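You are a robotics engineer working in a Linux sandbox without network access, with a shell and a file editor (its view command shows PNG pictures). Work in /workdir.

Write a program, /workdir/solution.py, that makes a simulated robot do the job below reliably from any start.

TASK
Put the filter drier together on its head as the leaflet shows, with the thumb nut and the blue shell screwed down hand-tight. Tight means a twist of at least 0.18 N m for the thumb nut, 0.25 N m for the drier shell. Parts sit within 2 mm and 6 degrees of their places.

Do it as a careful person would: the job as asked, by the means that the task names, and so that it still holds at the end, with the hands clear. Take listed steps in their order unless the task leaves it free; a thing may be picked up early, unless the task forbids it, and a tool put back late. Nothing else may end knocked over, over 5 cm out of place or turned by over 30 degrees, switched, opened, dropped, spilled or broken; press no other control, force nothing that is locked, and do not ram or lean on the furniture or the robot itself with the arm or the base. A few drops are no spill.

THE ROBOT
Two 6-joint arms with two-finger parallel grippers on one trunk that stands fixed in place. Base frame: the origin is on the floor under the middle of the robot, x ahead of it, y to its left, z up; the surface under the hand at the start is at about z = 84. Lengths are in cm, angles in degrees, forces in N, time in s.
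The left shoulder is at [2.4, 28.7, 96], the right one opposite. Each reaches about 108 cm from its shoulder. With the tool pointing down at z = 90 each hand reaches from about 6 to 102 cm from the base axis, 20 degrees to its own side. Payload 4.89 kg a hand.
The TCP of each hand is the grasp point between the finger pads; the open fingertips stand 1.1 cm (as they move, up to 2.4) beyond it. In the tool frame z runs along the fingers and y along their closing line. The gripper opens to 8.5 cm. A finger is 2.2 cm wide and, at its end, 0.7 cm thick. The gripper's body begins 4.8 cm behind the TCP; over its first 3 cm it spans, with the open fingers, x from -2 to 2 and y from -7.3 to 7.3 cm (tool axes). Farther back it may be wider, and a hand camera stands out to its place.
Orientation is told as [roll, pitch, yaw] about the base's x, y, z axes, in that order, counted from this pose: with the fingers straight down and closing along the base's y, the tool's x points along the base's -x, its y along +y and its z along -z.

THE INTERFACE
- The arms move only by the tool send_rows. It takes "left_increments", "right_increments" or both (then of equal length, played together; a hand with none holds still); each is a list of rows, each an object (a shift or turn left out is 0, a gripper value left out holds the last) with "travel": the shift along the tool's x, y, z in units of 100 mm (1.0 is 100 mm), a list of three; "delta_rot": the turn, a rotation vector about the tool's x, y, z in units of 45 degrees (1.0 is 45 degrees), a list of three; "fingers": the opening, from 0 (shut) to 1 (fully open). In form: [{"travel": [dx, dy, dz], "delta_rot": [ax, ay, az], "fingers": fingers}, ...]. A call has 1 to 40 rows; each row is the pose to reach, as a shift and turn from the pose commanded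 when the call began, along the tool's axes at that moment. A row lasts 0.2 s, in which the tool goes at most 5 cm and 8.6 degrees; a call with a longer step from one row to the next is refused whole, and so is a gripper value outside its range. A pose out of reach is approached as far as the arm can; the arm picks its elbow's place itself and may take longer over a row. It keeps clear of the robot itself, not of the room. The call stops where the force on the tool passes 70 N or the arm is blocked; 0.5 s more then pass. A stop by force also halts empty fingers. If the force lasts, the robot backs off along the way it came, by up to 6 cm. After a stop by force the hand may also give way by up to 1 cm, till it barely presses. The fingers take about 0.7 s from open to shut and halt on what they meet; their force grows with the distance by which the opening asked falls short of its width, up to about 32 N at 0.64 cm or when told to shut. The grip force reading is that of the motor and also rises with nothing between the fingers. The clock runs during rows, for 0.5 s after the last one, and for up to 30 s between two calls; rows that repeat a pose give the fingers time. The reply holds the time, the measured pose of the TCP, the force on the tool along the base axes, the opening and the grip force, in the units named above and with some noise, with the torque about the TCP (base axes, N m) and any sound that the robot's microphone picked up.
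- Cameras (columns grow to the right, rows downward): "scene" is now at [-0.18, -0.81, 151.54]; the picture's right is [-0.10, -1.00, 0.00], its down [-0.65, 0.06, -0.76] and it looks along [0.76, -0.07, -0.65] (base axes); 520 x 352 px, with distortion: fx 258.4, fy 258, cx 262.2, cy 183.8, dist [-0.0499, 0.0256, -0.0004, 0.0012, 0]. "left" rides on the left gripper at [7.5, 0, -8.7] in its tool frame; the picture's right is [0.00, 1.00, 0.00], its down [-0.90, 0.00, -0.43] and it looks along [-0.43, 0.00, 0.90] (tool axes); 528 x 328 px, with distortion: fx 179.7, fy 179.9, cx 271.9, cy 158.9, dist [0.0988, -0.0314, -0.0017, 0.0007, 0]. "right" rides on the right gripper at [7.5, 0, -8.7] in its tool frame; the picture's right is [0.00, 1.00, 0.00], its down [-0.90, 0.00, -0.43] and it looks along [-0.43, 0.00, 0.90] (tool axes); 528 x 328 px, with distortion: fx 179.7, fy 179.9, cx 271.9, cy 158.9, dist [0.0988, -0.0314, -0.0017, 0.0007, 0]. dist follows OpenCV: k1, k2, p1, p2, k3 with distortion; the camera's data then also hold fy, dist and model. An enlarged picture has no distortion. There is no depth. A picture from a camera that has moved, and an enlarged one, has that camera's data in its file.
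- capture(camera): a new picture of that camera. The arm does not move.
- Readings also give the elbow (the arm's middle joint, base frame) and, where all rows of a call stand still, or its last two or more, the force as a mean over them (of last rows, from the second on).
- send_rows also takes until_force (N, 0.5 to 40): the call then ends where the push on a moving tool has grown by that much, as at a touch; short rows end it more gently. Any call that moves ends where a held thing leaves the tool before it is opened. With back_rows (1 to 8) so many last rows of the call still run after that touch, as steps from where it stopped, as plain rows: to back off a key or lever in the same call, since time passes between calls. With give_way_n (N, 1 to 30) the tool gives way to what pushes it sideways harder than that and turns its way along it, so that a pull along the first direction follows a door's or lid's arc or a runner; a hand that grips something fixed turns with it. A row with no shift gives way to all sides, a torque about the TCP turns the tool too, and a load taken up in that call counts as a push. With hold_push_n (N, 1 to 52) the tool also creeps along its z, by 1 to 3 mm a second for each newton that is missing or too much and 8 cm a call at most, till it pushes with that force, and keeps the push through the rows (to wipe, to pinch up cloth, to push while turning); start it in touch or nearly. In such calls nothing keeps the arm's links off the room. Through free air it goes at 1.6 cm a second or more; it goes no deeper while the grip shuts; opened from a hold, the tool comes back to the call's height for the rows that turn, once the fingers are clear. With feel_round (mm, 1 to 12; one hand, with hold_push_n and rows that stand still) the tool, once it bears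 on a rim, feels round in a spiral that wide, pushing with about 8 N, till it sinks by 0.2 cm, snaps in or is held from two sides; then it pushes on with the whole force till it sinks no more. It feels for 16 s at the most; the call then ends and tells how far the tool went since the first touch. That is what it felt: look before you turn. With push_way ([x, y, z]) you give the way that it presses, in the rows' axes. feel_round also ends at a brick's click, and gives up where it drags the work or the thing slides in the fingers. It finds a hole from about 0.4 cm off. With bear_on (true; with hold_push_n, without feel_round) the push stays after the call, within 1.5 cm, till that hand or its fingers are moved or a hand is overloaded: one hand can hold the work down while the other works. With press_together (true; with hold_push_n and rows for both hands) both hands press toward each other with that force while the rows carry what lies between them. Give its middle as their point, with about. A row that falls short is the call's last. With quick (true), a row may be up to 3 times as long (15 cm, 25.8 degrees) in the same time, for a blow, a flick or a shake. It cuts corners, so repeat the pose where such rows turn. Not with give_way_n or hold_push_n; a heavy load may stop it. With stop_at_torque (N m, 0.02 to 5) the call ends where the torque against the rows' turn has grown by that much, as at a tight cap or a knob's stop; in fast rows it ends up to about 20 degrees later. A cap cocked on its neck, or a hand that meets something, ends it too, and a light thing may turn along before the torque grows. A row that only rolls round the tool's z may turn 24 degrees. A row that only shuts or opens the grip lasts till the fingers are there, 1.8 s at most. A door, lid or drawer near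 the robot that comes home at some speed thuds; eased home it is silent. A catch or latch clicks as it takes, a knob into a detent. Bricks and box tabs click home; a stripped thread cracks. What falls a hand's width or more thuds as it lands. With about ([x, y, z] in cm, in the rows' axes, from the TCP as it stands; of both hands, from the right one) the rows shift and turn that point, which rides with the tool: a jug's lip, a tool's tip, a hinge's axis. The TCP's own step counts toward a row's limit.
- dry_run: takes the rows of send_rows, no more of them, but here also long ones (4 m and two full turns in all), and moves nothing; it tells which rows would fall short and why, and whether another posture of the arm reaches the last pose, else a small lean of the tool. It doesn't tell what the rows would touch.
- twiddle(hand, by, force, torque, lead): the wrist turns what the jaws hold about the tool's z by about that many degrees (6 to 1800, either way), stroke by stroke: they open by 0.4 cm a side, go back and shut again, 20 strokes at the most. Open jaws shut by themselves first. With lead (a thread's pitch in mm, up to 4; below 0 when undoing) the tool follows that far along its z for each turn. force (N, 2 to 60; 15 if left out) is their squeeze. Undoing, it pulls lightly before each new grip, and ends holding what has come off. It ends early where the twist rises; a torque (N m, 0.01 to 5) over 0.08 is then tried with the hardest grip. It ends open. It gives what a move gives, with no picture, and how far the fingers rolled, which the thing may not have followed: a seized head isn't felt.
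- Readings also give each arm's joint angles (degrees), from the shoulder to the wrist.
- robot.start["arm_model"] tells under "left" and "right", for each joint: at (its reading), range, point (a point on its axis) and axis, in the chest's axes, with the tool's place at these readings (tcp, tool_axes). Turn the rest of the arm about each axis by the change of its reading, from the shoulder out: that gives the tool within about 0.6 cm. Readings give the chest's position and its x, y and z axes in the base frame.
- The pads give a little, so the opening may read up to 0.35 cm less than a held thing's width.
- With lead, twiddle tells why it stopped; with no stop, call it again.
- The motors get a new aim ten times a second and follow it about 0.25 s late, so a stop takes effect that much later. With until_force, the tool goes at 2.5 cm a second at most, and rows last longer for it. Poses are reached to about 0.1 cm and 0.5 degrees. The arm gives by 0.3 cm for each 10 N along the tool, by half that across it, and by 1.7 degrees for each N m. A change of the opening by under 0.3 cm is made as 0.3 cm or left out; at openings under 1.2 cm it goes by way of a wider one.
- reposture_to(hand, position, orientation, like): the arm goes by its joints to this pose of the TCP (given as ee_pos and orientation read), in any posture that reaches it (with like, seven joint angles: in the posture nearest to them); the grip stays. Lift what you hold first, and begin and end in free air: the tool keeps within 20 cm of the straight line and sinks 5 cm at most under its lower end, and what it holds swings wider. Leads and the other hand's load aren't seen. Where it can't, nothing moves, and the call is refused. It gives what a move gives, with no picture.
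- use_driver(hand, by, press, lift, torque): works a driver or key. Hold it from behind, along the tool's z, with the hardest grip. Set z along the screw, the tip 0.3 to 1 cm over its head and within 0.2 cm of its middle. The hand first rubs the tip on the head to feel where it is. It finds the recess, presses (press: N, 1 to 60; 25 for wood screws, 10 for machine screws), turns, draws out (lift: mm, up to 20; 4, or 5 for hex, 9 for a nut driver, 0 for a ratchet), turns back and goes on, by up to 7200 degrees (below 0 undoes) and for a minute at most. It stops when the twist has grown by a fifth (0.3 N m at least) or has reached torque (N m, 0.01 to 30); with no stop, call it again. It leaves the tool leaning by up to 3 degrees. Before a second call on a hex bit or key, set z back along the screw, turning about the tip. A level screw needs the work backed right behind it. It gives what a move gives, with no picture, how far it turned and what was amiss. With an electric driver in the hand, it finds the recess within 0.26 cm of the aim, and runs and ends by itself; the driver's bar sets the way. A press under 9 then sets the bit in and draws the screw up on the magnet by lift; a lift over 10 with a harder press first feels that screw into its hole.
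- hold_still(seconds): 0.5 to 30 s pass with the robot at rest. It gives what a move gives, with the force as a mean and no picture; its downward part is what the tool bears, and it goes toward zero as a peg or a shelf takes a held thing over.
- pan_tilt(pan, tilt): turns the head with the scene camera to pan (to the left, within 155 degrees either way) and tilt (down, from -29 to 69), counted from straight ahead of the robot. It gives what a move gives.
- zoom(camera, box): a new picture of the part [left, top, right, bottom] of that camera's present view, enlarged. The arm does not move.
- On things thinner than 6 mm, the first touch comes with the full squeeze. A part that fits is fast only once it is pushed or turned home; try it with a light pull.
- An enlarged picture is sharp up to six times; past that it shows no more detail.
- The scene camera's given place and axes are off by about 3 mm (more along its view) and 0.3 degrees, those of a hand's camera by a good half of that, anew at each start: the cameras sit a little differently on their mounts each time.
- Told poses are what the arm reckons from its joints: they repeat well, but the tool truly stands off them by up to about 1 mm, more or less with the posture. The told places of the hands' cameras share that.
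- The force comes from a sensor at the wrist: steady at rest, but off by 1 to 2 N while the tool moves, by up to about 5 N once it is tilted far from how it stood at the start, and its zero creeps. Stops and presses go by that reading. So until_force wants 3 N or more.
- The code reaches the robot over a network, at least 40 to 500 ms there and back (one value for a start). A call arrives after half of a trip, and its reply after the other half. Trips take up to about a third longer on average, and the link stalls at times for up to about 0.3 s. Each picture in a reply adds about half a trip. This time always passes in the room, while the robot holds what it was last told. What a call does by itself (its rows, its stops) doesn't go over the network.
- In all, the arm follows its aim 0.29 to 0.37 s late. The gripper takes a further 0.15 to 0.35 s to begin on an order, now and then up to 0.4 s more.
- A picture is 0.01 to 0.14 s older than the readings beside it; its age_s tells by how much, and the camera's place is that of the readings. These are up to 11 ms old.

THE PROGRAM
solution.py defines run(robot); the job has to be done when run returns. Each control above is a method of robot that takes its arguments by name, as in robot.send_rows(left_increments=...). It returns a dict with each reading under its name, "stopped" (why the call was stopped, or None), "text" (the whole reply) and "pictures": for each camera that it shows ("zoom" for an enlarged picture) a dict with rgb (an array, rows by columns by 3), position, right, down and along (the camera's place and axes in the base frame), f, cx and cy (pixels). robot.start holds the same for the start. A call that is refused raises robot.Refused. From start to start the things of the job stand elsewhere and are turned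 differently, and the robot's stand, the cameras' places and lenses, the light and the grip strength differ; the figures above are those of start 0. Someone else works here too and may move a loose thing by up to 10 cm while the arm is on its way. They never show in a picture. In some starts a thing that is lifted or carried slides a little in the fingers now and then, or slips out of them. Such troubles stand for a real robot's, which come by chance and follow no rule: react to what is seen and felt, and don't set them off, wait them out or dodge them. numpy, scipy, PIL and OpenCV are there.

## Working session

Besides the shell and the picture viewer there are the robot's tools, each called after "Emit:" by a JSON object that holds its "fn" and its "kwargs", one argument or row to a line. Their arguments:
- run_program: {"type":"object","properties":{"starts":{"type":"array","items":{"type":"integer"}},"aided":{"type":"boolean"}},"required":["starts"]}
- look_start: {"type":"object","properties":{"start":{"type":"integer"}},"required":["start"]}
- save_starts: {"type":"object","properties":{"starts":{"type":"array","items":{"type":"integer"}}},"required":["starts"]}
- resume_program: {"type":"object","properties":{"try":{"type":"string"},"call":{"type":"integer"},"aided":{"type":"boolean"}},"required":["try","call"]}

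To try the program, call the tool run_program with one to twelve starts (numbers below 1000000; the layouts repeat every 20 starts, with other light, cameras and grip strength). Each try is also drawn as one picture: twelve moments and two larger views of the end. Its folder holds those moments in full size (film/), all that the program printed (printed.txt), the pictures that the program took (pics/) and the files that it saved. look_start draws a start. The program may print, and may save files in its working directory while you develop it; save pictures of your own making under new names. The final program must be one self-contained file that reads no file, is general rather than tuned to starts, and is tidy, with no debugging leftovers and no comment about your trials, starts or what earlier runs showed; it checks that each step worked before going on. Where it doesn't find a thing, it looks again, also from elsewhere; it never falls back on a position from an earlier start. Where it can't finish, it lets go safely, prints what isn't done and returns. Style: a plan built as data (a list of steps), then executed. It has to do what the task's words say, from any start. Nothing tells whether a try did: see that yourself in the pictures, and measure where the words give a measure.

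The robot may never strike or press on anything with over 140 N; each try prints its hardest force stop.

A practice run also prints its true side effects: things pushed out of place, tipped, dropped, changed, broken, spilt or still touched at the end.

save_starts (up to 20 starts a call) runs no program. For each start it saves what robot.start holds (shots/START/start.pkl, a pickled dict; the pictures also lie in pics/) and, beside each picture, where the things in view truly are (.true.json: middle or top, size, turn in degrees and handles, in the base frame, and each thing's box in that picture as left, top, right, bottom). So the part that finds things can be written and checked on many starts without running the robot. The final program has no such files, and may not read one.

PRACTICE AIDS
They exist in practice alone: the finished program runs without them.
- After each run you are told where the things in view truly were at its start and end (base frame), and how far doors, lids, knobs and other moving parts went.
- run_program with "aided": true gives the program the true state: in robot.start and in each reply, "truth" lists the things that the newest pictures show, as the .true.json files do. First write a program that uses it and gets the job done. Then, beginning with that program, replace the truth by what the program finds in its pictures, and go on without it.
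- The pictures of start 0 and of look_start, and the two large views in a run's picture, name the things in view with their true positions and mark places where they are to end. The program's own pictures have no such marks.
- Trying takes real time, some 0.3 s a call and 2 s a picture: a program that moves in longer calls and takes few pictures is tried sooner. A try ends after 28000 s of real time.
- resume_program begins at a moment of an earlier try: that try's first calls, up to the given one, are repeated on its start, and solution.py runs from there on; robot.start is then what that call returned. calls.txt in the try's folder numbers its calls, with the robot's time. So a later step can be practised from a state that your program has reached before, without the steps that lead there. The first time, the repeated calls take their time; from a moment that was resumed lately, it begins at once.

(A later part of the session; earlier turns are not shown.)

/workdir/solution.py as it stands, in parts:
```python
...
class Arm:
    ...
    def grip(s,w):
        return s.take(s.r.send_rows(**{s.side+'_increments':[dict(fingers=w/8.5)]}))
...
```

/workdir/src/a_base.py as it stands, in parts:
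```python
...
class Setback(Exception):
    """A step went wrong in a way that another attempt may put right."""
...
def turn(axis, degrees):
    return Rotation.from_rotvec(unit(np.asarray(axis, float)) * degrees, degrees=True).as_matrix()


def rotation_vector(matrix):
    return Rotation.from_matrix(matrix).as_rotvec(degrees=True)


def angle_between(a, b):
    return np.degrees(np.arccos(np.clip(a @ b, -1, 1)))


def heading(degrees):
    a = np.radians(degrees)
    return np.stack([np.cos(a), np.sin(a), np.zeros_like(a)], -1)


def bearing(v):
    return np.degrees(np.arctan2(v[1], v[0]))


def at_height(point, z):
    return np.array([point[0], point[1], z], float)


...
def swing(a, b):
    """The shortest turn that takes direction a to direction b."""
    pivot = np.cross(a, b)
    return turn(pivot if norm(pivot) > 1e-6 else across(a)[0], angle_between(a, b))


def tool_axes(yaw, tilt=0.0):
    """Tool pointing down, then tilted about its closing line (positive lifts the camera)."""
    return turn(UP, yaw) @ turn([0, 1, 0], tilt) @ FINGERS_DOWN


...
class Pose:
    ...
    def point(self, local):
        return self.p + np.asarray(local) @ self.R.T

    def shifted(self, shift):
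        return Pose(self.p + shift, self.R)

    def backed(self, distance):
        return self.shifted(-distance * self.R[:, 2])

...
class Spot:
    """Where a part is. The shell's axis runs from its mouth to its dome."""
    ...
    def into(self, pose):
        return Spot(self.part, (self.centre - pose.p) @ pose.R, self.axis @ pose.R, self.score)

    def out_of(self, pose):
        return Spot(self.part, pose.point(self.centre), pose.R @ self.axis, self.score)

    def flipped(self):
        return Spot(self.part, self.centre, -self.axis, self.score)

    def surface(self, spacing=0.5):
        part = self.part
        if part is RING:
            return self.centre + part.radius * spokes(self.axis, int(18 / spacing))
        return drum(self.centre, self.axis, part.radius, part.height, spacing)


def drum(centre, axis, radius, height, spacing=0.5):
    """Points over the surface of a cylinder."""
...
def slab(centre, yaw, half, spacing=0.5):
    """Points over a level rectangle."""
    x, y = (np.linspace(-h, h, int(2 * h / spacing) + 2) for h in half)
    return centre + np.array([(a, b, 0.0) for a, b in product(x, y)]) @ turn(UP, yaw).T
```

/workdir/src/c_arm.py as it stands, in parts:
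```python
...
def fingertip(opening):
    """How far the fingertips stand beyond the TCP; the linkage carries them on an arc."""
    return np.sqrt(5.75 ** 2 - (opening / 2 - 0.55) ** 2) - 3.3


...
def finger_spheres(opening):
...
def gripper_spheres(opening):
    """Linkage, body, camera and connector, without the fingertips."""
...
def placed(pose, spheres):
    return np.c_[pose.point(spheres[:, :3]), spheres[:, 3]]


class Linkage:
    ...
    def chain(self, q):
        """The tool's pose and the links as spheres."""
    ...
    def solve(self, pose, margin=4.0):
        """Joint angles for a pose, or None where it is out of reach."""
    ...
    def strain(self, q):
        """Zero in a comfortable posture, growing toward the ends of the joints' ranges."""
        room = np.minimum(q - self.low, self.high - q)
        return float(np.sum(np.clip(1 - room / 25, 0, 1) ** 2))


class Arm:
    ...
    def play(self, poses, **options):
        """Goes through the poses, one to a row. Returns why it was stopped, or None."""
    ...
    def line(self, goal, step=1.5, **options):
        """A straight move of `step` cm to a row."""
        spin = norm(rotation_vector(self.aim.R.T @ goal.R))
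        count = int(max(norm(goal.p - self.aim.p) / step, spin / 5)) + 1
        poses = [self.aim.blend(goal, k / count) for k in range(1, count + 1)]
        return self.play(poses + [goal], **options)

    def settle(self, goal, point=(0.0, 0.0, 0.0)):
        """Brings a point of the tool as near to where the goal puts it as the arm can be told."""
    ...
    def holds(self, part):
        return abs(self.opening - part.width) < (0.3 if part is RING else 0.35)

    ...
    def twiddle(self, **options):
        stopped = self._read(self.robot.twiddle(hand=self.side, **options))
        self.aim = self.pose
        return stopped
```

View /workdir/v/a.png

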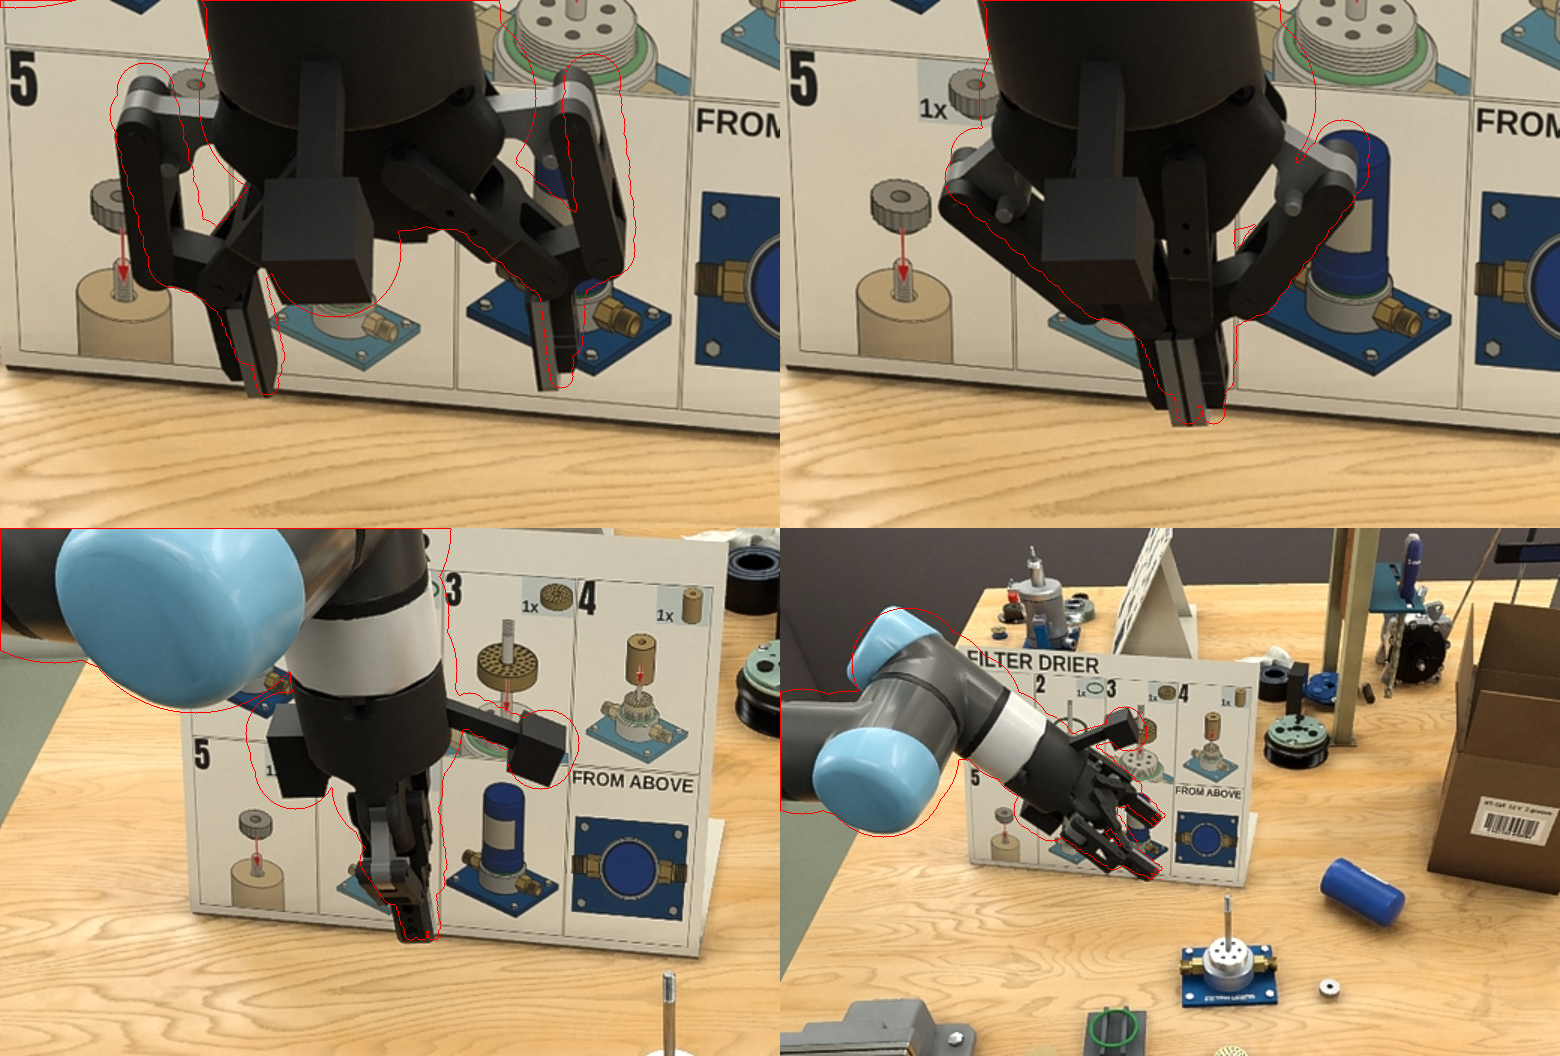

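```bash
cd /workdir; cat > src/b_view.py <<'E'


# ---------------------------------------------------------------- pictures

class View:
    """A picture with its camera. `mount` corrects the camera's told place and axes."""

    def __init__(self, picture, mount=np.zeros(6)):
        self.picture = picture
        axes = np.array([picture["right"], picture["down"], picture["along"]], float).T
        self.place = np.array(picture["position"], float) + axes @ mount[:3]
        self.axes = axes @ Rotation.from_rotvec(mount[3:], degrees=True).as_matrix()
        self.focal = np.array([picture["f"], picture.get("fy") or picture["f"]])
        self.middle = np.array([picture["cx"], picture["cy"]])
        self.dist = picture.get("dist")
        self.rgb = np.asarray(picture["rgb"], np.float32)
        self.size = np.array(self.rgb.shape[1::-1])

    def project(self, points):
        local = (points - self.place) @ self.axes
        xy = local[..., :2] / np.maximum(local[..., 2:], 1e-3)
        if self.dist is not None:
            k1, k2, p1, p2, k3 = self.dist
            x, y = xy[..., 0], xy[..., 1]
            r2 = np.minimum(x * x + y * y, 3.0)
            gain = 1 + r2 * (k1 + r2 * (k2 + r2 * k3))
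            xy = np.stack([x * gain + 2 * p1 * x * y + p2 * (r2 + 2 * x * x),
                           y * gain + 2 * p2 * x * y + p1 * (r2 + 2 * y * y)], -1)
        return self.middle + self.focal * xy

    def onto(self, pixels, z):
        """Where the rays through these pixels meet the level z (distortion left out)."""
        xy = (np.asarray(pixels, float) - self.middle) / self.focal
        rays = np.concatenate([xy, np.ones_like(xy[..., :1])], -1) @ self.axes.T
        return self.place + rays * (z - self.place[2]) / np.minimum(rays[..., 2:], -1e-3)

    def scale(self, point):
        """Pixels to the centimetre at a point."""
        return self.focal[0] / max((point - self.place) @ self.axes[:, 2], 1e-3)

    def shows(self, pixels, border=1):
        return np.all((pixels >= border) & (pixels < self.size - 1 - border), -1)

    def sample(self, pixels, image=None):
        image = self.rgb if image is None else image
        flat = np.asarray(pixels, np.float32).reshape(-1, pixels.shape[-2], 2)
        values = cv2.remap(image, flat, None, cv2.INTER_LINEAR, borderMode=cv2.BORDER_REPLICATE)
        return values.reshape(pixels.shape[:-1] + image.shape[2:])

    def box(self, points):
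        """The part of the picture that holds the points, or None where they lie outside."""
        pixels = self.project(points)
        low, high = pixels.min(0), pixels.max(0)
        half = np.clip(np.max((high - low) / self.size), 1 / 6, 1) * self.size / 2
        if not self.shows((low + high) / 2):
            return None
        middle = np.clip((low + high) / 2, half, self.size - half)
        return [int(round(v)) for v in (*(middle - half), *(middle + half))]


class Camera:
    """The head's camera, or the one on an arm's gripper."""

    def __init__(self, robot, arm=None):
        self.robot, self.arm = robot, arm
        self.name = arm.side if arm else "scene"
        self.mount = np.zeros(6)
        self.last = View(robot.start["pictures"][self.name])
        if arm:
            self.seat = Pose((self.last.place - arm.pose.p) @ arm.pose.R, arm.pose.R.T @ self.last.axes)

    def capture(self):
        self.last = View(self.robot.capture(camera=self.name)["pictures"][self.name], self.mount)
        return self.last

    def zoom(self, points):
        """An enlarged picture that holds the points."""
        if self.arm:
            self.last.place, self.last.axes = self.arm.pose.point(self.seat.p), self.arm.pose.R @ self.seat.R
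        box = self.last.box(np.asarray(points))
        if box is None:
            raise Setback(f"the place to look at lies outside the {self.name} camera's view")
        return View(self.robot.zoom(camera=self.name, box=box)["pictures"]["zoom"], self.mount)

    def close_up(self, spot, margin):
        part = spot.part
        return self.zoom(drum(spot.centre, spot.axis, part.radius + margin, part.height + margin, 2.0))
E
cat > src/e_plan.py <<'E'


# ---------------------------------------------------------------- grasps and paths

RING_LEAN = 28.0        # the tool leans out over the ring's wall, to stay off the rod
HOVER = 6.0             # a grasp is begun from so far back
ABOVE_ROD = 2.0         # a part is carried in with its foot so far over the rod
CLUTTER_MARGIN = 1.0


class Room:
    """What is known of the bench."""

    def __init__(self):
        self.head, self.head_yaw = None, 0.0
        self.stand, self.stand_yaw = None, 0.0      # the yaw is that of its rails
        self.clutter = np.zeros((0, 3))             # everything that is not of the kit
        self.spots = {}

    def seat(self, part, z=None):
        return Spot(part, at_height(self.head, part.rest if z is None else z), UP)

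    def head_points(self):
        def column(radius, foot, top):
            return drum(at_height(self.head, (foot + top) / 2), UP, radius, top - foot)
        return np.vstack([slab(at_height(self.head, PLATE_TOP + 0.3), self.head_yaw, PLATE_HALF),
                          column(SHOULDER_RADIUS, PLATE_TOP, SHOULDER_TOP),
                          column(BOSS_RADIUS, SHOULDER_TOP, BOSS_TOP), column(ROD_RADIUS, BOSS_TOP, ROD_TOP),
                          drum(at_height(self.head, BENCH + 2.2), heading(self.head_yaw + 90), 1.1, 12.6)])

    def stand_points(self):
        return np.vstack([slab(at_height(self.stand, RAIL_TOP), self.stand_yaw, (STAND_HALF + 0.3, 1.5)),
                          slab(at_height(self.stand, BENCH + 0.3), self.stand_yaw, (STAND_HALF, STAND_HALF))])

    def obstacles(self, without=None):
        points = [spot.surface() for part, spot in self.spots.items() if part is not without]
        if self.head is not None:
            points.append(self.head_points())
        if self.stand is not None and without is not RING:
            points.append(self.stand_points())
        return Obstacles(np.vstack(points + [np.zeros((0, 3))]), self.clutter)


class Obstacles:
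    def __init__(self, kit, clutter):
        self.trees = [(cKDTree(points), margin)
                      for points, margin in ((kit, 0.0), (clutter, CLUTTER_MARGIN)) if len(points)]

    def gap(self, spheres, bench=True):
        """The least distance from the spheres to anything."""
        gaps = [np.min(spheres[:, 2] - spheres[:, 3]) - BENCH if bench else 9.0]
        for tree, margin in self.trees:
            distance = tree.query(spheres[:, :3], distance_upper_bound=10)[0]
            gaps.append(np.min(distance - spheres[:, 3]) - margin)
        return min(gaps)

    def cost(self, arm, pose, opening, fingers=True):
        """What speaks against standing at a pose: infinite where it can't be done."""
        q = arm.linkage.solve(pose)
        if q is None:
            return np.inf
        links, body = arm.linkage.chain(q)[1], placed(pose, gripper_spheres(opening))
        forearm = links[:10]
        own = np.min(norm(body[:, None, :3] - forearm[:, :3], axis=-1) - body[:, 3:] - forearm[:, 3])
        gap = min(self.gap(body), self.gap(links) - 1.0, own - 1.0)
        if fingers:
            gap = min(gap, self.gap(placed(pose, finger_spheres(opening)), bench=False))
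        return arm.linkage.strain(q) + 4 * max(1 - gap / 2.0, 0) ** 2 if gap > 0.05 else np.inf


@dataclass
class Grasp:
    pose: Pose
    opening: float      # of the jaws on the way in
    cost: float
    spot: Spot

    @property
    def held(self):
        return self.spot.into(self.pose)


def lowest_corner(opening, tilt):
    """How far the fingers reach down under the TCP."""
    return fingertip(opening) * np.cos(np.radians(tilt)) + 1.1 * abs(np.sin(np.radians(tilt)))


def ring_grasps(spot, room):
    """By the wall, with the very ends of the fingers; on the stand, beside its rails."""
    raised = spot.centre[2] > BENCH + 1.0
    sides = ([room.stand_yaw + a + b for a, b in product((-90, 90), (-20, 0, 20))]
             if raised else range(0, 360, 30))
    for side, flip in product(sides, (0, 180)):
        lean, depth = (RING_LEAN, 0.4) if raised else (0.0, spot.centre[2] - BENCH + 0.03)
        R = turn(heading(side + 90), lean) @ tool_axes(side + 90 + flip)
        wall = spot.centre + 2.65 * heading(side)
        skew = abs(heading(side) @ heading(room.stand_yaw)) if raised else 0.0
        yield Grasp(Pose(wall - (fingertip(0.6) - depth) * R[:, 2], R), 1.3, skew, spot)


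def standing_grasps(spot):
    part = spot.part
    for yaw, tilt in product(range(0, 360, 15), (0, 15, 30, 45, -20, -45)):
        R = tool_axes(yaw, tilt)
        if part.height > 3:
            p = spot.centre + (part.height / 2 - 1.4) * UP - (fingertip(part.width) - 1.3) * R[:, 2]
        else:
            p = spot.centre - (fingertip(part.width) - 1.1 * abs(np.tan(np.radians(tilt)))) * R[:, 2]
            p[2] = spot.centre[2] - part.height / 2 + 0.2 + lowest_corner(part.width, tilt)
        yield Grasp(Pose(p, R), part.width + 1.7, abs(tilt) / 30, spot)


def lying_grasps(spot):
    """Slanted toward the end that is to go down, so that the part can be stood up."""
    part = spot.part
    for end in [spot] if part is SHELL else [spot, spot.flipped()]:
        for flip, slant in product((0, 180), (45, 35, 25, 12, 0)):
            R = tool_axes(bearing(end.axis) + flip, -slant if flip else slant)
            middle = end.centre + min(part.height / 6, 1.8) * end.axis
            height = max(lowest_corner(part.width, slant) + BENCH + 0.3 - middle[2], 0.4)
            p = middle - R[:, 2] * height / np.cos(np.radians(slant))
            yield Grasp(Pose(p, R), min(part.width + 2.2, FULL_OPENING), (45 - slant) / 30 + flip / 180, end)


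def grasps(spot, room):
    if spot.part is RING:
        return list(ring_grasps(spot, room))
    return list(lying_grasps(spot) if spot.lying else standing_grasps(spot))


def carrying(held, target, spin):
    """The tool's pose that brings the held part to the target, spun about the target's axis."""
    R = turn(target.axis, spin) @ swing(held.axis, target.axis)
    return Pose(target.centre - R @ held.centre, R)


def release_height(held):
    """How far down the rod a part can be taken before the rod would meet the palm."""
    if held.part is RING:
        return BOSS_TOP + 0.35
    if angle_between(held.axis, -UP) > 27:
        return held.part.rest
    return max(held.part.rest, ROD_TOP + 0.4 - PALM - held.centre[2])


def staging_height(part):
    return ROD_TOP + ABOVE_ROD + part.height / 2


def release_opening(part):
    return 1.3 if part is RING else min(part.width + (2.2 if part is SHELL else 1.2), FULL_OPENING)


def best_berth(arm, held, target, rise, obstacles):
    """The cost and pose of the best way to lower the held part by `rise` onto the target."""
    best = np.inf, None
    for spin in range(0, 360, 15):
        pose, opening = carrying(held, target, spin), release_opening(held.part)
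        cost = obstacles.cost(arm, pose.shifted(rise * UP), held.part.width, fingers=False)
        if cost < best[0]:
            cost += obstacles.cost(arm, pose, opening, fingers=False)
        if cost < best[0]:
            cost += obstacles.cost(arm, pose.backed(HOVER), opening, fingers=False)
            cost += abs(arm.linkage.solve(pose)[5]) / 300 if cost < np.inf else 0
        if cost < best[0]:
            best = cost, pose
    return best


def berth_on_head(arm, held, room, obstacles):
    z = release_height(held)
    return best_berth(arm, held, room.seat(held.part, z), staging_height(held.part) - z, obstacles)


def reachable_grasps(arms, spot, room, obstacles):
    """(cost, arm, grasp), the cheapest first."""
    options = []
    for arm, grasp in product(arms, grasps(spot, room)):
        cost = grasp.cost + obstacles.cost(arm, grasp.pose, grasp.opening)
        for pose in (grasp.pose.backed(HOVER), grasp.pose.shifted(4 * UP)):
            if cost < np.inf:
                cost += obstacles.cost(arm, pose, grasp.opening) / 2
        if cost < np.inf:
            options.append((cost + abs(arm.linkage.solve(grasp.pose)[5]) / 300, arm, grasp))
    return sorted(options, key=lambda option: option[0])


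def choose_grasp(options, berth_cost):
    """The cheapest of the grasps, counting in how the part can then be put down."""
    known, best = {}, (np.inf, None, None)
    for cost, arm, grasp in options:
        if cost >= best[0]:
            break
        key = arm.side, tuple(np.round(grasp.held.axis, 1) + 0.0)
        if key not in known:
            known[key] = berth_cost(arm, grasp.held)
        if cost + known[key] < best[0]:
            best = cost + known[key], arm, grasp
    return best[1:]


def ease(share):
    share = np.clip(share, 0, 1)
    return share * share * (3 - 2 * share)


def route(arm, goal, obstacles):
    """Poses from where the arm is to the goal, by its joints, lifted as far as things in the way ask."""
    first, last = arm.joints, arm.linkage.solve(goal, margin=0)
    if last is None:
        raise Setback(f"a pose is out of the {arm.side} arm's reach")
    hand = [finger_spheres(arm.opening), gripper_spheres(arm.opening)]
    if arm.held:
        hand.append(np.insert(arm.held.surface(1.2), 3, 0.2, axis=1))
    hand = np.vstack(hand)
    share = np.linspace(0, 1, 61)[:, None]
    best = -np.inf, None
    for lift in (0, 3, 6, 10, 15, 22):
        joints = (first + (last - first) * (ease((share - 0.15) / 0.7) if lift else share)
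                  - lift * ease(np.minimum(share, 1 - share) / 0.25) * [0, 1, 0, 1, 0, 0])
        poses, links = zip(*map(arm.linkage.chain, joints))
        gaps = np.array([obstacles.gap(np.vstack([placed(p, hand), s])) for p, s in zip(poses, links)])
        places = np.array([pose.p for pose in poses])
        wanted = np.minimum(2.5, np.minimum(gaps[0] + 0.3 * norm(places - places[0], axis=1),
                                            gaps[-1] + 0.3 * norm(places - places[-1], axis=1)))
        spare = np.min(gaps - wanted)
        if spare > best[0]:
            best = spare, joints, poses
        if spare > -0.2:
            break
    _, joints, poses = best
    pace = 3.0 if arm.held else 4.2
    steps = [max(norm(b.p - a.p) / pace, norm(rotation_vector(a.R.T @ b.R)) / 7.0, 1e-6)
             for a, b in zip(poses, poses[1:])]
    length = np.r_[0, np.cumsum(steps)]
    count = int(length[-1]) + 4
    speed = np.minimum(np.minimum(np.arange(count), np.arange(count)[::-1]) + 1, 3)
    marks = length[-1] * np.cumsum(speed)[:-1] / speed.sum()
    joints = np.array([np.interp(marks, length, q) for q in joints.T]).T
    return [arm.linkage.chain(q)[0] for q in joints] + [goal, goal]
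E
cat > src/f_job.py <<'E'


# ---------------------------------------------------------------- the job

TOUCH = 4.0             # N
TWIST_RESERVE = 1.5     # parts are tightened to so many times the least twist


class Job:
    def __init__(self, robot):
        self.robot = robot
        self.arms = [Arm(robot, "left"), Arm(robot, "right")]
        self.scene = Camera(robot)
        self.cameras = {arm: Camera(robot, arm) for arm in self.arms}
        self.room = Room()
        self.rods = {}          # where each arm, by its own reckoning, finds the rod
        self.fitted = []

    # ------------------------------------------------------------ moving

    def travel(self, arm, goal):
        for other in self.arms:
            if other is not arm and self.room.head is not None:
                self.park(other)
        self.drive(arm, goal)

    def drive(self, arm, goal):
        load = arm.held and arm.held.part
        stopped = arm.play(route(arm, goal, self.room.obstacles(without=load)))
        self.check_hold(arm)
        if stopped:
            raise Setback(f"the {arm.side} arm was stopped on its way: {stopped}")

    def park(self, arm):
        """Up and out to its own side, where it hides nothing."""
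        goal = Pose(np.array([27.0, -50.0, 118.0]) * arm.linkage.mirror, FINGERS_DOWN)
        if norm(arm.pose.p - goal.p) > 2:
            self.drive(arm, goal)

    def park_both(self):
        for arm in self.arms:
            self.park(arm)

    def check_hold(self, arm):
        if arm.held and not arm.holds(arm.held.part):
            part, arm.held = arm.held.part, None
            raise Setback(f"the {part.name} slipped out of the fingers")

    # ------------------------------------------------------------ taking and putting

    def pick_up(self, part):
        """Takes a part and returns the arm that holds it."""
        spot = self.find(part)
        for _ in range(4):
            arm, grasp = self.plan_grasp(spot)
            arm.grip(grasp.opening)
            self.travel(arm, grasp.pose.backed(HOVER))
            planned, spot = spot, self.look_at(arm, spot)
            if spot is None:
                raise Setback(f"the {part.name} is no longer where it was seen")
            self.room.spots[part] = spot
            if norm(spot.centre - planned.centre) < 1.2 and abs(spot.axis @ planned.axis) > 0.97:
                break
        else:
            raise Setback(f"the {part.name} does not stay in one place")
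        grasp = min(grasps(spot, self.room), key=lambda g: norm(g.pose.R - grasp.pose.R))
        arm.line(grasp.pose.backed(HOVER), 1.0)
        if arm.line(grasp.pose.backed(0.6), 0.5, until_force=TOUCH):
            arm.line(grasp.pose.backed(HOVER))
            raise Setback(f"the fingers met something on the way to the {part.name}")
        arm.settle(grasp.pose.backed(0.4), grasp.held.centre)
        arm.line(arm.aim.backed(-0.4), 0.15, until_force=TOUCH)
        arm.grip(0)
        if not arm.holds(part):
            arm.grip(grasp.opening)
            arm.line(grasp.pose.backed(HOVER))
            raise Setback(f"the fingers did not close on the {part.name}")
        arm.held = grasp.held
        del self.room.spots[part]
        arm.line(arm.aim.shifted(4 * UP), 1.0)
        self.check_hold(arm)
        return arm

    def plan_grasp(self, spot):
        obstacles = self.room.obstacles(without=spot.part)
        options = reachable_grasps(self.arms, spot, self.room, obstacles)
        arm, grasp = choose_grasp(options, lambda arm, held: berth_on_head(arm, held, self.room, obstacles)[0])
        if arm is None:
            raise Setback(f"no hand can take the {spot.part.name} where it lies")
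        return arm, grasp

    def over_rod(self, arm, z, near):
        """The pose, turned least from `near`, that has the held part's middle on the rod at height z."""
        R = swing(near.R @ arm.held.axis, UP) @ near.R
        return Pose(at_height(self.rods[arm], z) - R @ arm.held.centre, R)

    def lower_onto_head(self, arm):
        part = arm.held.part
        self.look_in_hand(arm)
        _, berth = berth_on_head(arm, arm.held, self.room, self.room.obstacles(without=part))
        if berth is None:
            raise Setback(f"the {part.name} cannot be put on as it is held")
        self.travel(arm, self.over_rod(arm, staging_height(part), berth))
        for _ in range(3):
            self.look_in_hand(arm)
            entry = ROD_TOP + 0.4 + part.height / 2
            arm.settle(self.over_rod(arm, entry, arm.pose), arm.held.centre)
            self.check_hold(arm)
            if self.sink(arm, entry, release_height(arm.held)):
                break
            arm.line(arm.aim.shifted((staging_height(part) - self.held_height(arm)) * UP), 1.0)
            self.check_hold(arm)
        else:
            raise Setback(f"the {part.name} does not go over the rod")
        self.let_go(arm)

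    @staticmethod
    def held_height(arm):
        return arm.pose.point(arm.held.centre)[2]

    def sink(self, arm, start, end):
        """Lowers the held part, slowly where it may meet something. True when it got down."""
        top = arm.aim
        legs = [(start - 1.2, 0.15), (end + 1.0, 0.5), (end - 0.15, 0.15)]
        for z, step in legs:
            if z < self.held_height(arm) - 0.2 and z >= end - 0.15:
                stopped = arm.line(top.shifted((z - start) * UP), step, until_force=TOUCH + 1)
                self.check_hold(arm)
                if stopped:
                    break
        return self.held_height(arm) < end + 0.3

    def let_go(self, arm):
        part = arm.held.part
        self.room.spots[part] = arm.held.out_of(arm.pose)
        arm.held = None
        arm.grip(release_opening(part))
        arm.line(arm.aim.backed(HOVER), 1.0)

    # ------------------------------------------------------------ the steps

    def put_on(self, part):
        arm = self.pick_up(part)
        self.lower_onto_head(arm)
        self.check_on_head(arm, part, part.rest)
        self.fitted.append(part)

    def upright_over_rod(self, z, opening):
        """The arm and pose best fit to work straight down on the rod's axis."""
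        obstacles = self.room.obstacles()
        options = []
        for arm, yaw in product(self.rods, range(0, 360, 30)):
            pose = Pose(at_height(self.rods[arm], z), tool_axes(yaw))
            cost = obstacles.cost(arm, pose.backed(4.5), opening)
            if cost < np.inf:
                away = norm(arm.pose.p - pose.p) / 100
                options.append((cost + away + abs(arm.linkage.solve(pose.backed(4.5))[5]) / 200, arm, pose))
        if not options:
            raise Setback("no hand reaches straight down onto the head")
        return min(options, key=lambda option: option[0])[1:]

    def screw_down(self, part):
        top = self.room.spots[part].centre[2] + part.height / 2
        z = top - (part.height - 0.25 if part is NUT else 3.3) + fingertip(part.width)
        arm, pose = self.upright_over_rod(z, release_opening(part))
        arm.grip(release_opening(part))
        self.travel(arm, pose.backed(4.5))
        arm.settle(pose.backed(3.8))
        if arm.line(arm.aim.backed(-3.8), 0.5, until_force=TOUCH):
            raise Setback(f"the fingers met something beside the {part.name}")
        arm.settle(pose)
        for _ in range(5):
            stopped = arm.twiddle(by=1800, lead=part.pitch, torque=TWIST_RESERVE * part.tight)
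            if stopped:
                break
        arm.line(arm.aim.backed(4.5), 1.0)
        if not stopped or "twist" not in stopped:
            raise Setback(f"the {part.name} does not come tight")
        self.check_on_head(arm, part, part.home)

    def recover(self):
        for arm in self.arms:
            if arm.held:
                raise RuntimeError("held")
            if arm.opening < 0.3:
                arm.grip(2.0)
E
cat > src/g_look.py <<'E'

    # ------------------------------------------------------------ looking

    def calibration_poses(self, arm):
        """Poses over the head that differ as much as they can."""
        obstacles = self.room.obstacles()
        poses = [Pose(at_height(self.room.head, ROD_TOP + 4.5), tool_axes(yaw, tilt))
                 for yaw, tilt in product(range(0, 360, 30), (0, 30, -25))]
        poses = [pose for pose in poses if obstacles.cost(arm, pose, FULL_OPENING) < 1.0]
        chosen = sorted(poses, key=lambda pose: (round(pose.R[2, 2], 2), -abs(arm.linkage.solve(pose)[5])))[:1]
        while len(chosen) < min(5, len(poses)):
            chosen.append(max(poses, key=lambda pose: min(
                norm(pose.R - other.R) + norm(pose.R[:, 2] - other.R[:, 2]) for other in chosen)))
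        return sorted(chosen, key=lambda pose: arm.linkage.solve(pose)[5])
E
cat > src/h_run.py <<'E'


# ---------------------------------------------------------------- the plan

@dataclass
class Step:
    title: str
    action: str
    arguments: tuple = ()
    attempts: int = 6


PLAN = [
    Step("find the head", "find_head"),
    Step("measure the head with the hand cameras", "calibrate"),
    Step("put the sealing ring on", "put_on", (RING,)),
    Step("put the strainer on", "put_on", (STRAINER,)),
    Step("put the desiccant core on", "put_on", (CORE,)),
    Step("put the thumb nut on", "put_on", (NUT,)),
    Step("screw the thumb nut down", "screw_down", (NUT,)),
    Step("put the shell on", "put_on", (SHELL,)),
    Step("screw the shell down", "screw_down", (SHELL,)),
    Step("take the hands clear", "park_both"),
]


def attempt(job, step):
    """Carries a step out, trying again after a setback. True when it is done."""
    for _ in range(step.attempts):
        try:
            getattr(job, step.action)(*step.arguments)
            return True
        except (Setback, job.robot.Refused) as setback:
            print(f"{step.title}: {setback}")
            job.recover()
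    return False


def run(robot):
    job = Job(robot)
    for index, step in enumerate(PLAN):
        if not attempt(job, step):
            print("Not done: " + "; ".join(left.title for left in PLAN[index:]))
            return
    print("The filter drier is assembled and tight.")
E
cat > dev_aided.py <<'E'


# ======== development overlay: true state instead of vision, pictures logged
import json as _json, pickle as _pickle
_LOG=[];_TRUTH={}
class _Spy:
    def __init__(s,robot): s._r=robot;s.start=robot.start;s.Refused=robot.Refused;s.n=0;s.time=0;s.last=robot.start;s._t(robot.start)
    def _t(s,rep):
        t=rep.get('truth') or []
        t=t if isinstance(t,list) else t.get('things',[])
        s.fresh={x['name']:x for x in t};_TRUTH.update(s.fresh)
    def __getattr__(s,k):
        def call(**kw):
            rep=getattr(s._r,k)(**kw);s.n+=1;s.time=rep.get('time',s.time)
            if rep.get('pictures'):
                s._t(rep)
                for name,p in rep['pictures'].items():
                    _LOG.append(dict(n=s.n,tag=s.tag,cam=kw['camera'],kind=k,png=cv2.imencode('.png',p['rgb'])[1],meta={a:b for a,b in p.items() if a!='rgb'},truth=dict(_TRUTH),fresh=list(s.fresh),extra=s.extra,
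                      arms={a.side:(a.pose.p,a.pose.R,a.opening,a.held and (a.held.part.name,a.held.centre,a.held.axis)) for a in _JOB[0].arms}))
            elif rep.get('stopped') or 'sound' in rep['text'] or 'hear' in rep['text']:
                print(f'   [{s.n} t={s.time}] {k}:',(rep.get('stopped') or '')[:70],[l for l in rep['text'].split('\n') if not l.startswith(('left','right','chest','head','time','stopped'))])
            return rep
        return call
    tag='';extra=None
_JOB=[]
def _spot(part,hint=None):
    t=_TRUTH[part.name];c=np.array(t['centre'],float)
    if t['tilt']<25 or t['tilt']>155: ax=UP
    elif part is SHELL and hint is not None: ax=hint
    else: ax=heading(float(t['yaw']))
    if part is not SHELL and t['tilt']<3 and c[2]<BENCH+part.height/2+.15: c[2]=BENCH+part.height/2
    return Spot(part,c,ax)
def _find_head(s):
    s.park_both();s.robot.tag='scene';s.scene.capture()
    s.room.head=np.array(_TRUTH['vice jaw']['centre'])*[1,1,0]+[19,-39,BENCH]
    h=s.room.head;d=h-s.scene.last.place
    s.robot.pan_tilt(pan=float(bearing(d)),tilt=float(np.degrees(np.arctan2(-d[2],norm(d[:2])))));s.scene.capture()
    s.robot.tag='head';s.scene.zoom(drum(h+5*UP,UP,7,10,3))
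    s.room.stand=np.array(_TRUTH['sealing ring']['centre'])
    s.room.clutter=np.vstack([slab(h+[26,15,z],0,(1,22),2) for z in range(0,27,2)]+[slab(h+[28,-47,z],-20,(10,9),3) for z in range(0,28,3)]+[slab(h+[-16,39,z],0,(9,8),2) for z in (3,6,9)])
    _survey(s,True)
def _survey(s,tiles=False):
    s.park_both();s.robot.tag='survey';s.scene.capture()
    if tiles:
        for dx,dy in product((-12,12),(-17,17)): s.scene.zoom(slab(s.room.head+[dx,dy,0],0,(14,19),10))
    for p in PARTS:
        if p not in s.fitted: s.room.spots[p]=_spot(p)
def _calibrate(s):
    for arm in s.arms:
        s.robot.tag='calib'
        poses=s.calibration_poses(arm);print(arm.side,'calib poses',len(poses))
        for pose in poses:
            s.travel(arm,pose);s.cameras[arm].zoom(drum(at_height(s.room.head,BOSS_TOP),UP,3.6,1,2))
        s.rods[arm]=s.room.head
def _find(s,part):
    _survey(s,tiles=part is NUT);return s.room.spots[part]
def _look_at(s,arm,spot):
    s.robot.tag='look '+spot.part.name;s.robot.extra=(spot.centre,spot.axis)
    s.cameras[arm].close_up(spot,2.0);n=_spot(spot.part)
    print(f'  look {spot.part.name} {arm.side} t={s.robot.time} n={s.robot.n}',n.centre,'tilt',round(angle_between(arm.pose.R[:,2],-UP)),'q',arm.joints)
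    if spot.part.name not in s.robot.fresh or norm(n.centre-spot.centre)>2.5: print('  MOVED',spot.centre,n.centre);return None
    return n
def _look_in_hand(s,arm):
    g=arm.held.out_of(arm.pose);s.robot.tag='hand '+g.part.name;s.robot.extra=(g.centre,g.axis)
    s.cameras[arm].close_up(g,1.0);t=_TRUTH[g.part.name]
    n=Spot(g.part,np.array(t['centre'],float),g.axis).into(arm.pose)
    print('  in hand',g.part.name,'shift',(n.centre-arm.held.centre).round(2),'tilt',t['tilt'],'exp',round(angle_between(g.axis,UP)),'open',arm.opening,'q',arm.joints)
    arm.held=n
def _check_on_head(s,arm,part,z):
    g=s.room.seat(part,z);s.robot.tag='seat '+part.name;s.robot.extra=(g.centre,g.axis)
    s.cameras[arm].close_up(g,1.5);t=_TRUTH[part.name]
    print('  on head',part.name,np.round(t['centre']-g.centre,2),t['tilt'],'t',s.robot.time)
    if norm(t['centre']-g.centre)>.3: raise Setback('not seated')
    s.room.spots[part]=g
Job.find_head=_find_head;Job.calibrate=_calibrate;Job.find=_find;Job.look_at=_look_at;Job.look_in_hand=_look_in_hand;Job.check_on_head=_check_on_head
_init=Job.__init__
def _init2(s,robot): _init(s,robot);_JOB[:]=[s]
Job.__init__=_init2
_run=run
def run(robot):
    np.set_printoptions(suppress=True,precision=2)
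    try: _run(_Spy(robot))
    except Exception:
        import traceback;print(traceback.format_exc()[-700:])
    finally: _pickle.dump(dict(log=_LOG,head=_JOB[0].room.head),open('log.pkl','wb'))
E
cat > build.py <<'E'
import sys,glob
s=''.join(open(f).read() for f in sorted(glob.glob('/workdir/src/*.py')))
for f in sys.argv[1:]: s+=open(f).read()
open('/workdir/solution.py','w').write(s);compile(s,'solution.py','exec');print(len(s.split('\n')),'lines')
E
python3 build.py dev_aided.py
```

```text
1017 lines
```

Emit:
{"fn": "run_program", "kwargs": {
  "starts": [0],
  "aided": true
}}

```text
start 0: the program ran to its end; ended at 0 s after 0 calls; force stops 0; side effects: none; picture: runs/011_start0/film.png
truly, at the start (base frame, cm): sealing ring middle [66.7, 0.8, 85.7], turned -87.0 degrees; strainer middle [85.0, 1.5, 84.6], turned -39.0 degrees; desiccant core middle [82.1, 15.4, 87.0], turned -147.0 degrees; thumb nut middle [73.8, 0.4, 84.7], turned -122.0 degrees; drier shell middle [61.8, -19.7, 86.9], turned -116.0 degrees; vice jaw middle [56.0, 26.0, 91.0], slid to 0.0 (shut 0.0, open 8.0); vice screw bar middle [48.5, 26.0, 88.6], turned to 0.0 degrees (shut 0.0, open 200.0); left carton flap middle [91.3, -52.5, 108.1], turned to 100.0 degrees (shut 0.0, open 190.0)
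truly, at the end (base frame, cm): sealing ring middle [66.7, 0.8, 85.7], turned -87.0 degrees; strainer middle [85.0, 1.5, 84.6], turned -39.0 degrees; desiccant core middle [82.1, 15.4, 87.0], turned -147.0 degrees; thumb nut middle [73.8, 0.4, 84.7], turned -122.0 degrees; drier shell middle [61.8, -19.7, 86.9], turned -116.0 degrees; vice jaw middle [56.0, 26.0, 91.0], slid to 0.0 (shut 0.0, open 8.0); vice screw bar middle [48.5, 26.0, 88.6], turned to 0.0 degrees (shut 0.0, open 200.0); left carton flap middle [91.3, -52.5, 108.1], turned to 100.0 degrees (shut 0.0, open 190.0)
truly, parts that move: vice jaw slides from 0 (shut) to 80 (open) mm: 0 at the start, 0 to 0 on the way, 0 at the end; vice screw bar turns from 0 (shut) to 200 (open) degrees: 0 at the start, 0 to 0 on the way, 0 at the end; left carton flap turns from 0 (shut) to 190 (open) degrees: 100 at the start, 100 to 100 on the way, 100 at the end
find the head: a pose is out of the left arm's reach
find the head: a pose is out of the left arm's reach
find the head: a pose is out of the left arm's reach
find the head: a pose is out of the left arm's reach
find the head: a pose is out of the left arm's reach
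find the head: a pose is out of the left arm's reach
Not done: find the head; measure the head with the hand cameras; put the sealing ring on; put the strainer on; put the desiccant core on; put the thumb nut on; screw the thumb nut down; put the shell on; screw the shell down; take the hands clear
```

```bash
cd /workdir; D=$(ls -d runs/* | tail -1); ls $D; head -c 3000 $D/printed.txt
```

```text
film
film.png
log.pkl
pics
printed.txt
solution.py
find the head: a pose is out of the left arm's reach
find the head: a pose is out of the left arm's reach
find the head: a pose is out of the left arm's reach
find the head: a pose is out of the left arm's reach
find the head: a pose is out of the left arm's reach
find the head: a pose is out of the left arm's reach
Not done: find the head; measure the head with the hand cameras; put the sealing ring on; put the strainer on; put the desiccant core on; put the thumb nut on; screw the thumb nut down; put the shell on; screw the shell down; take the hands clear
```

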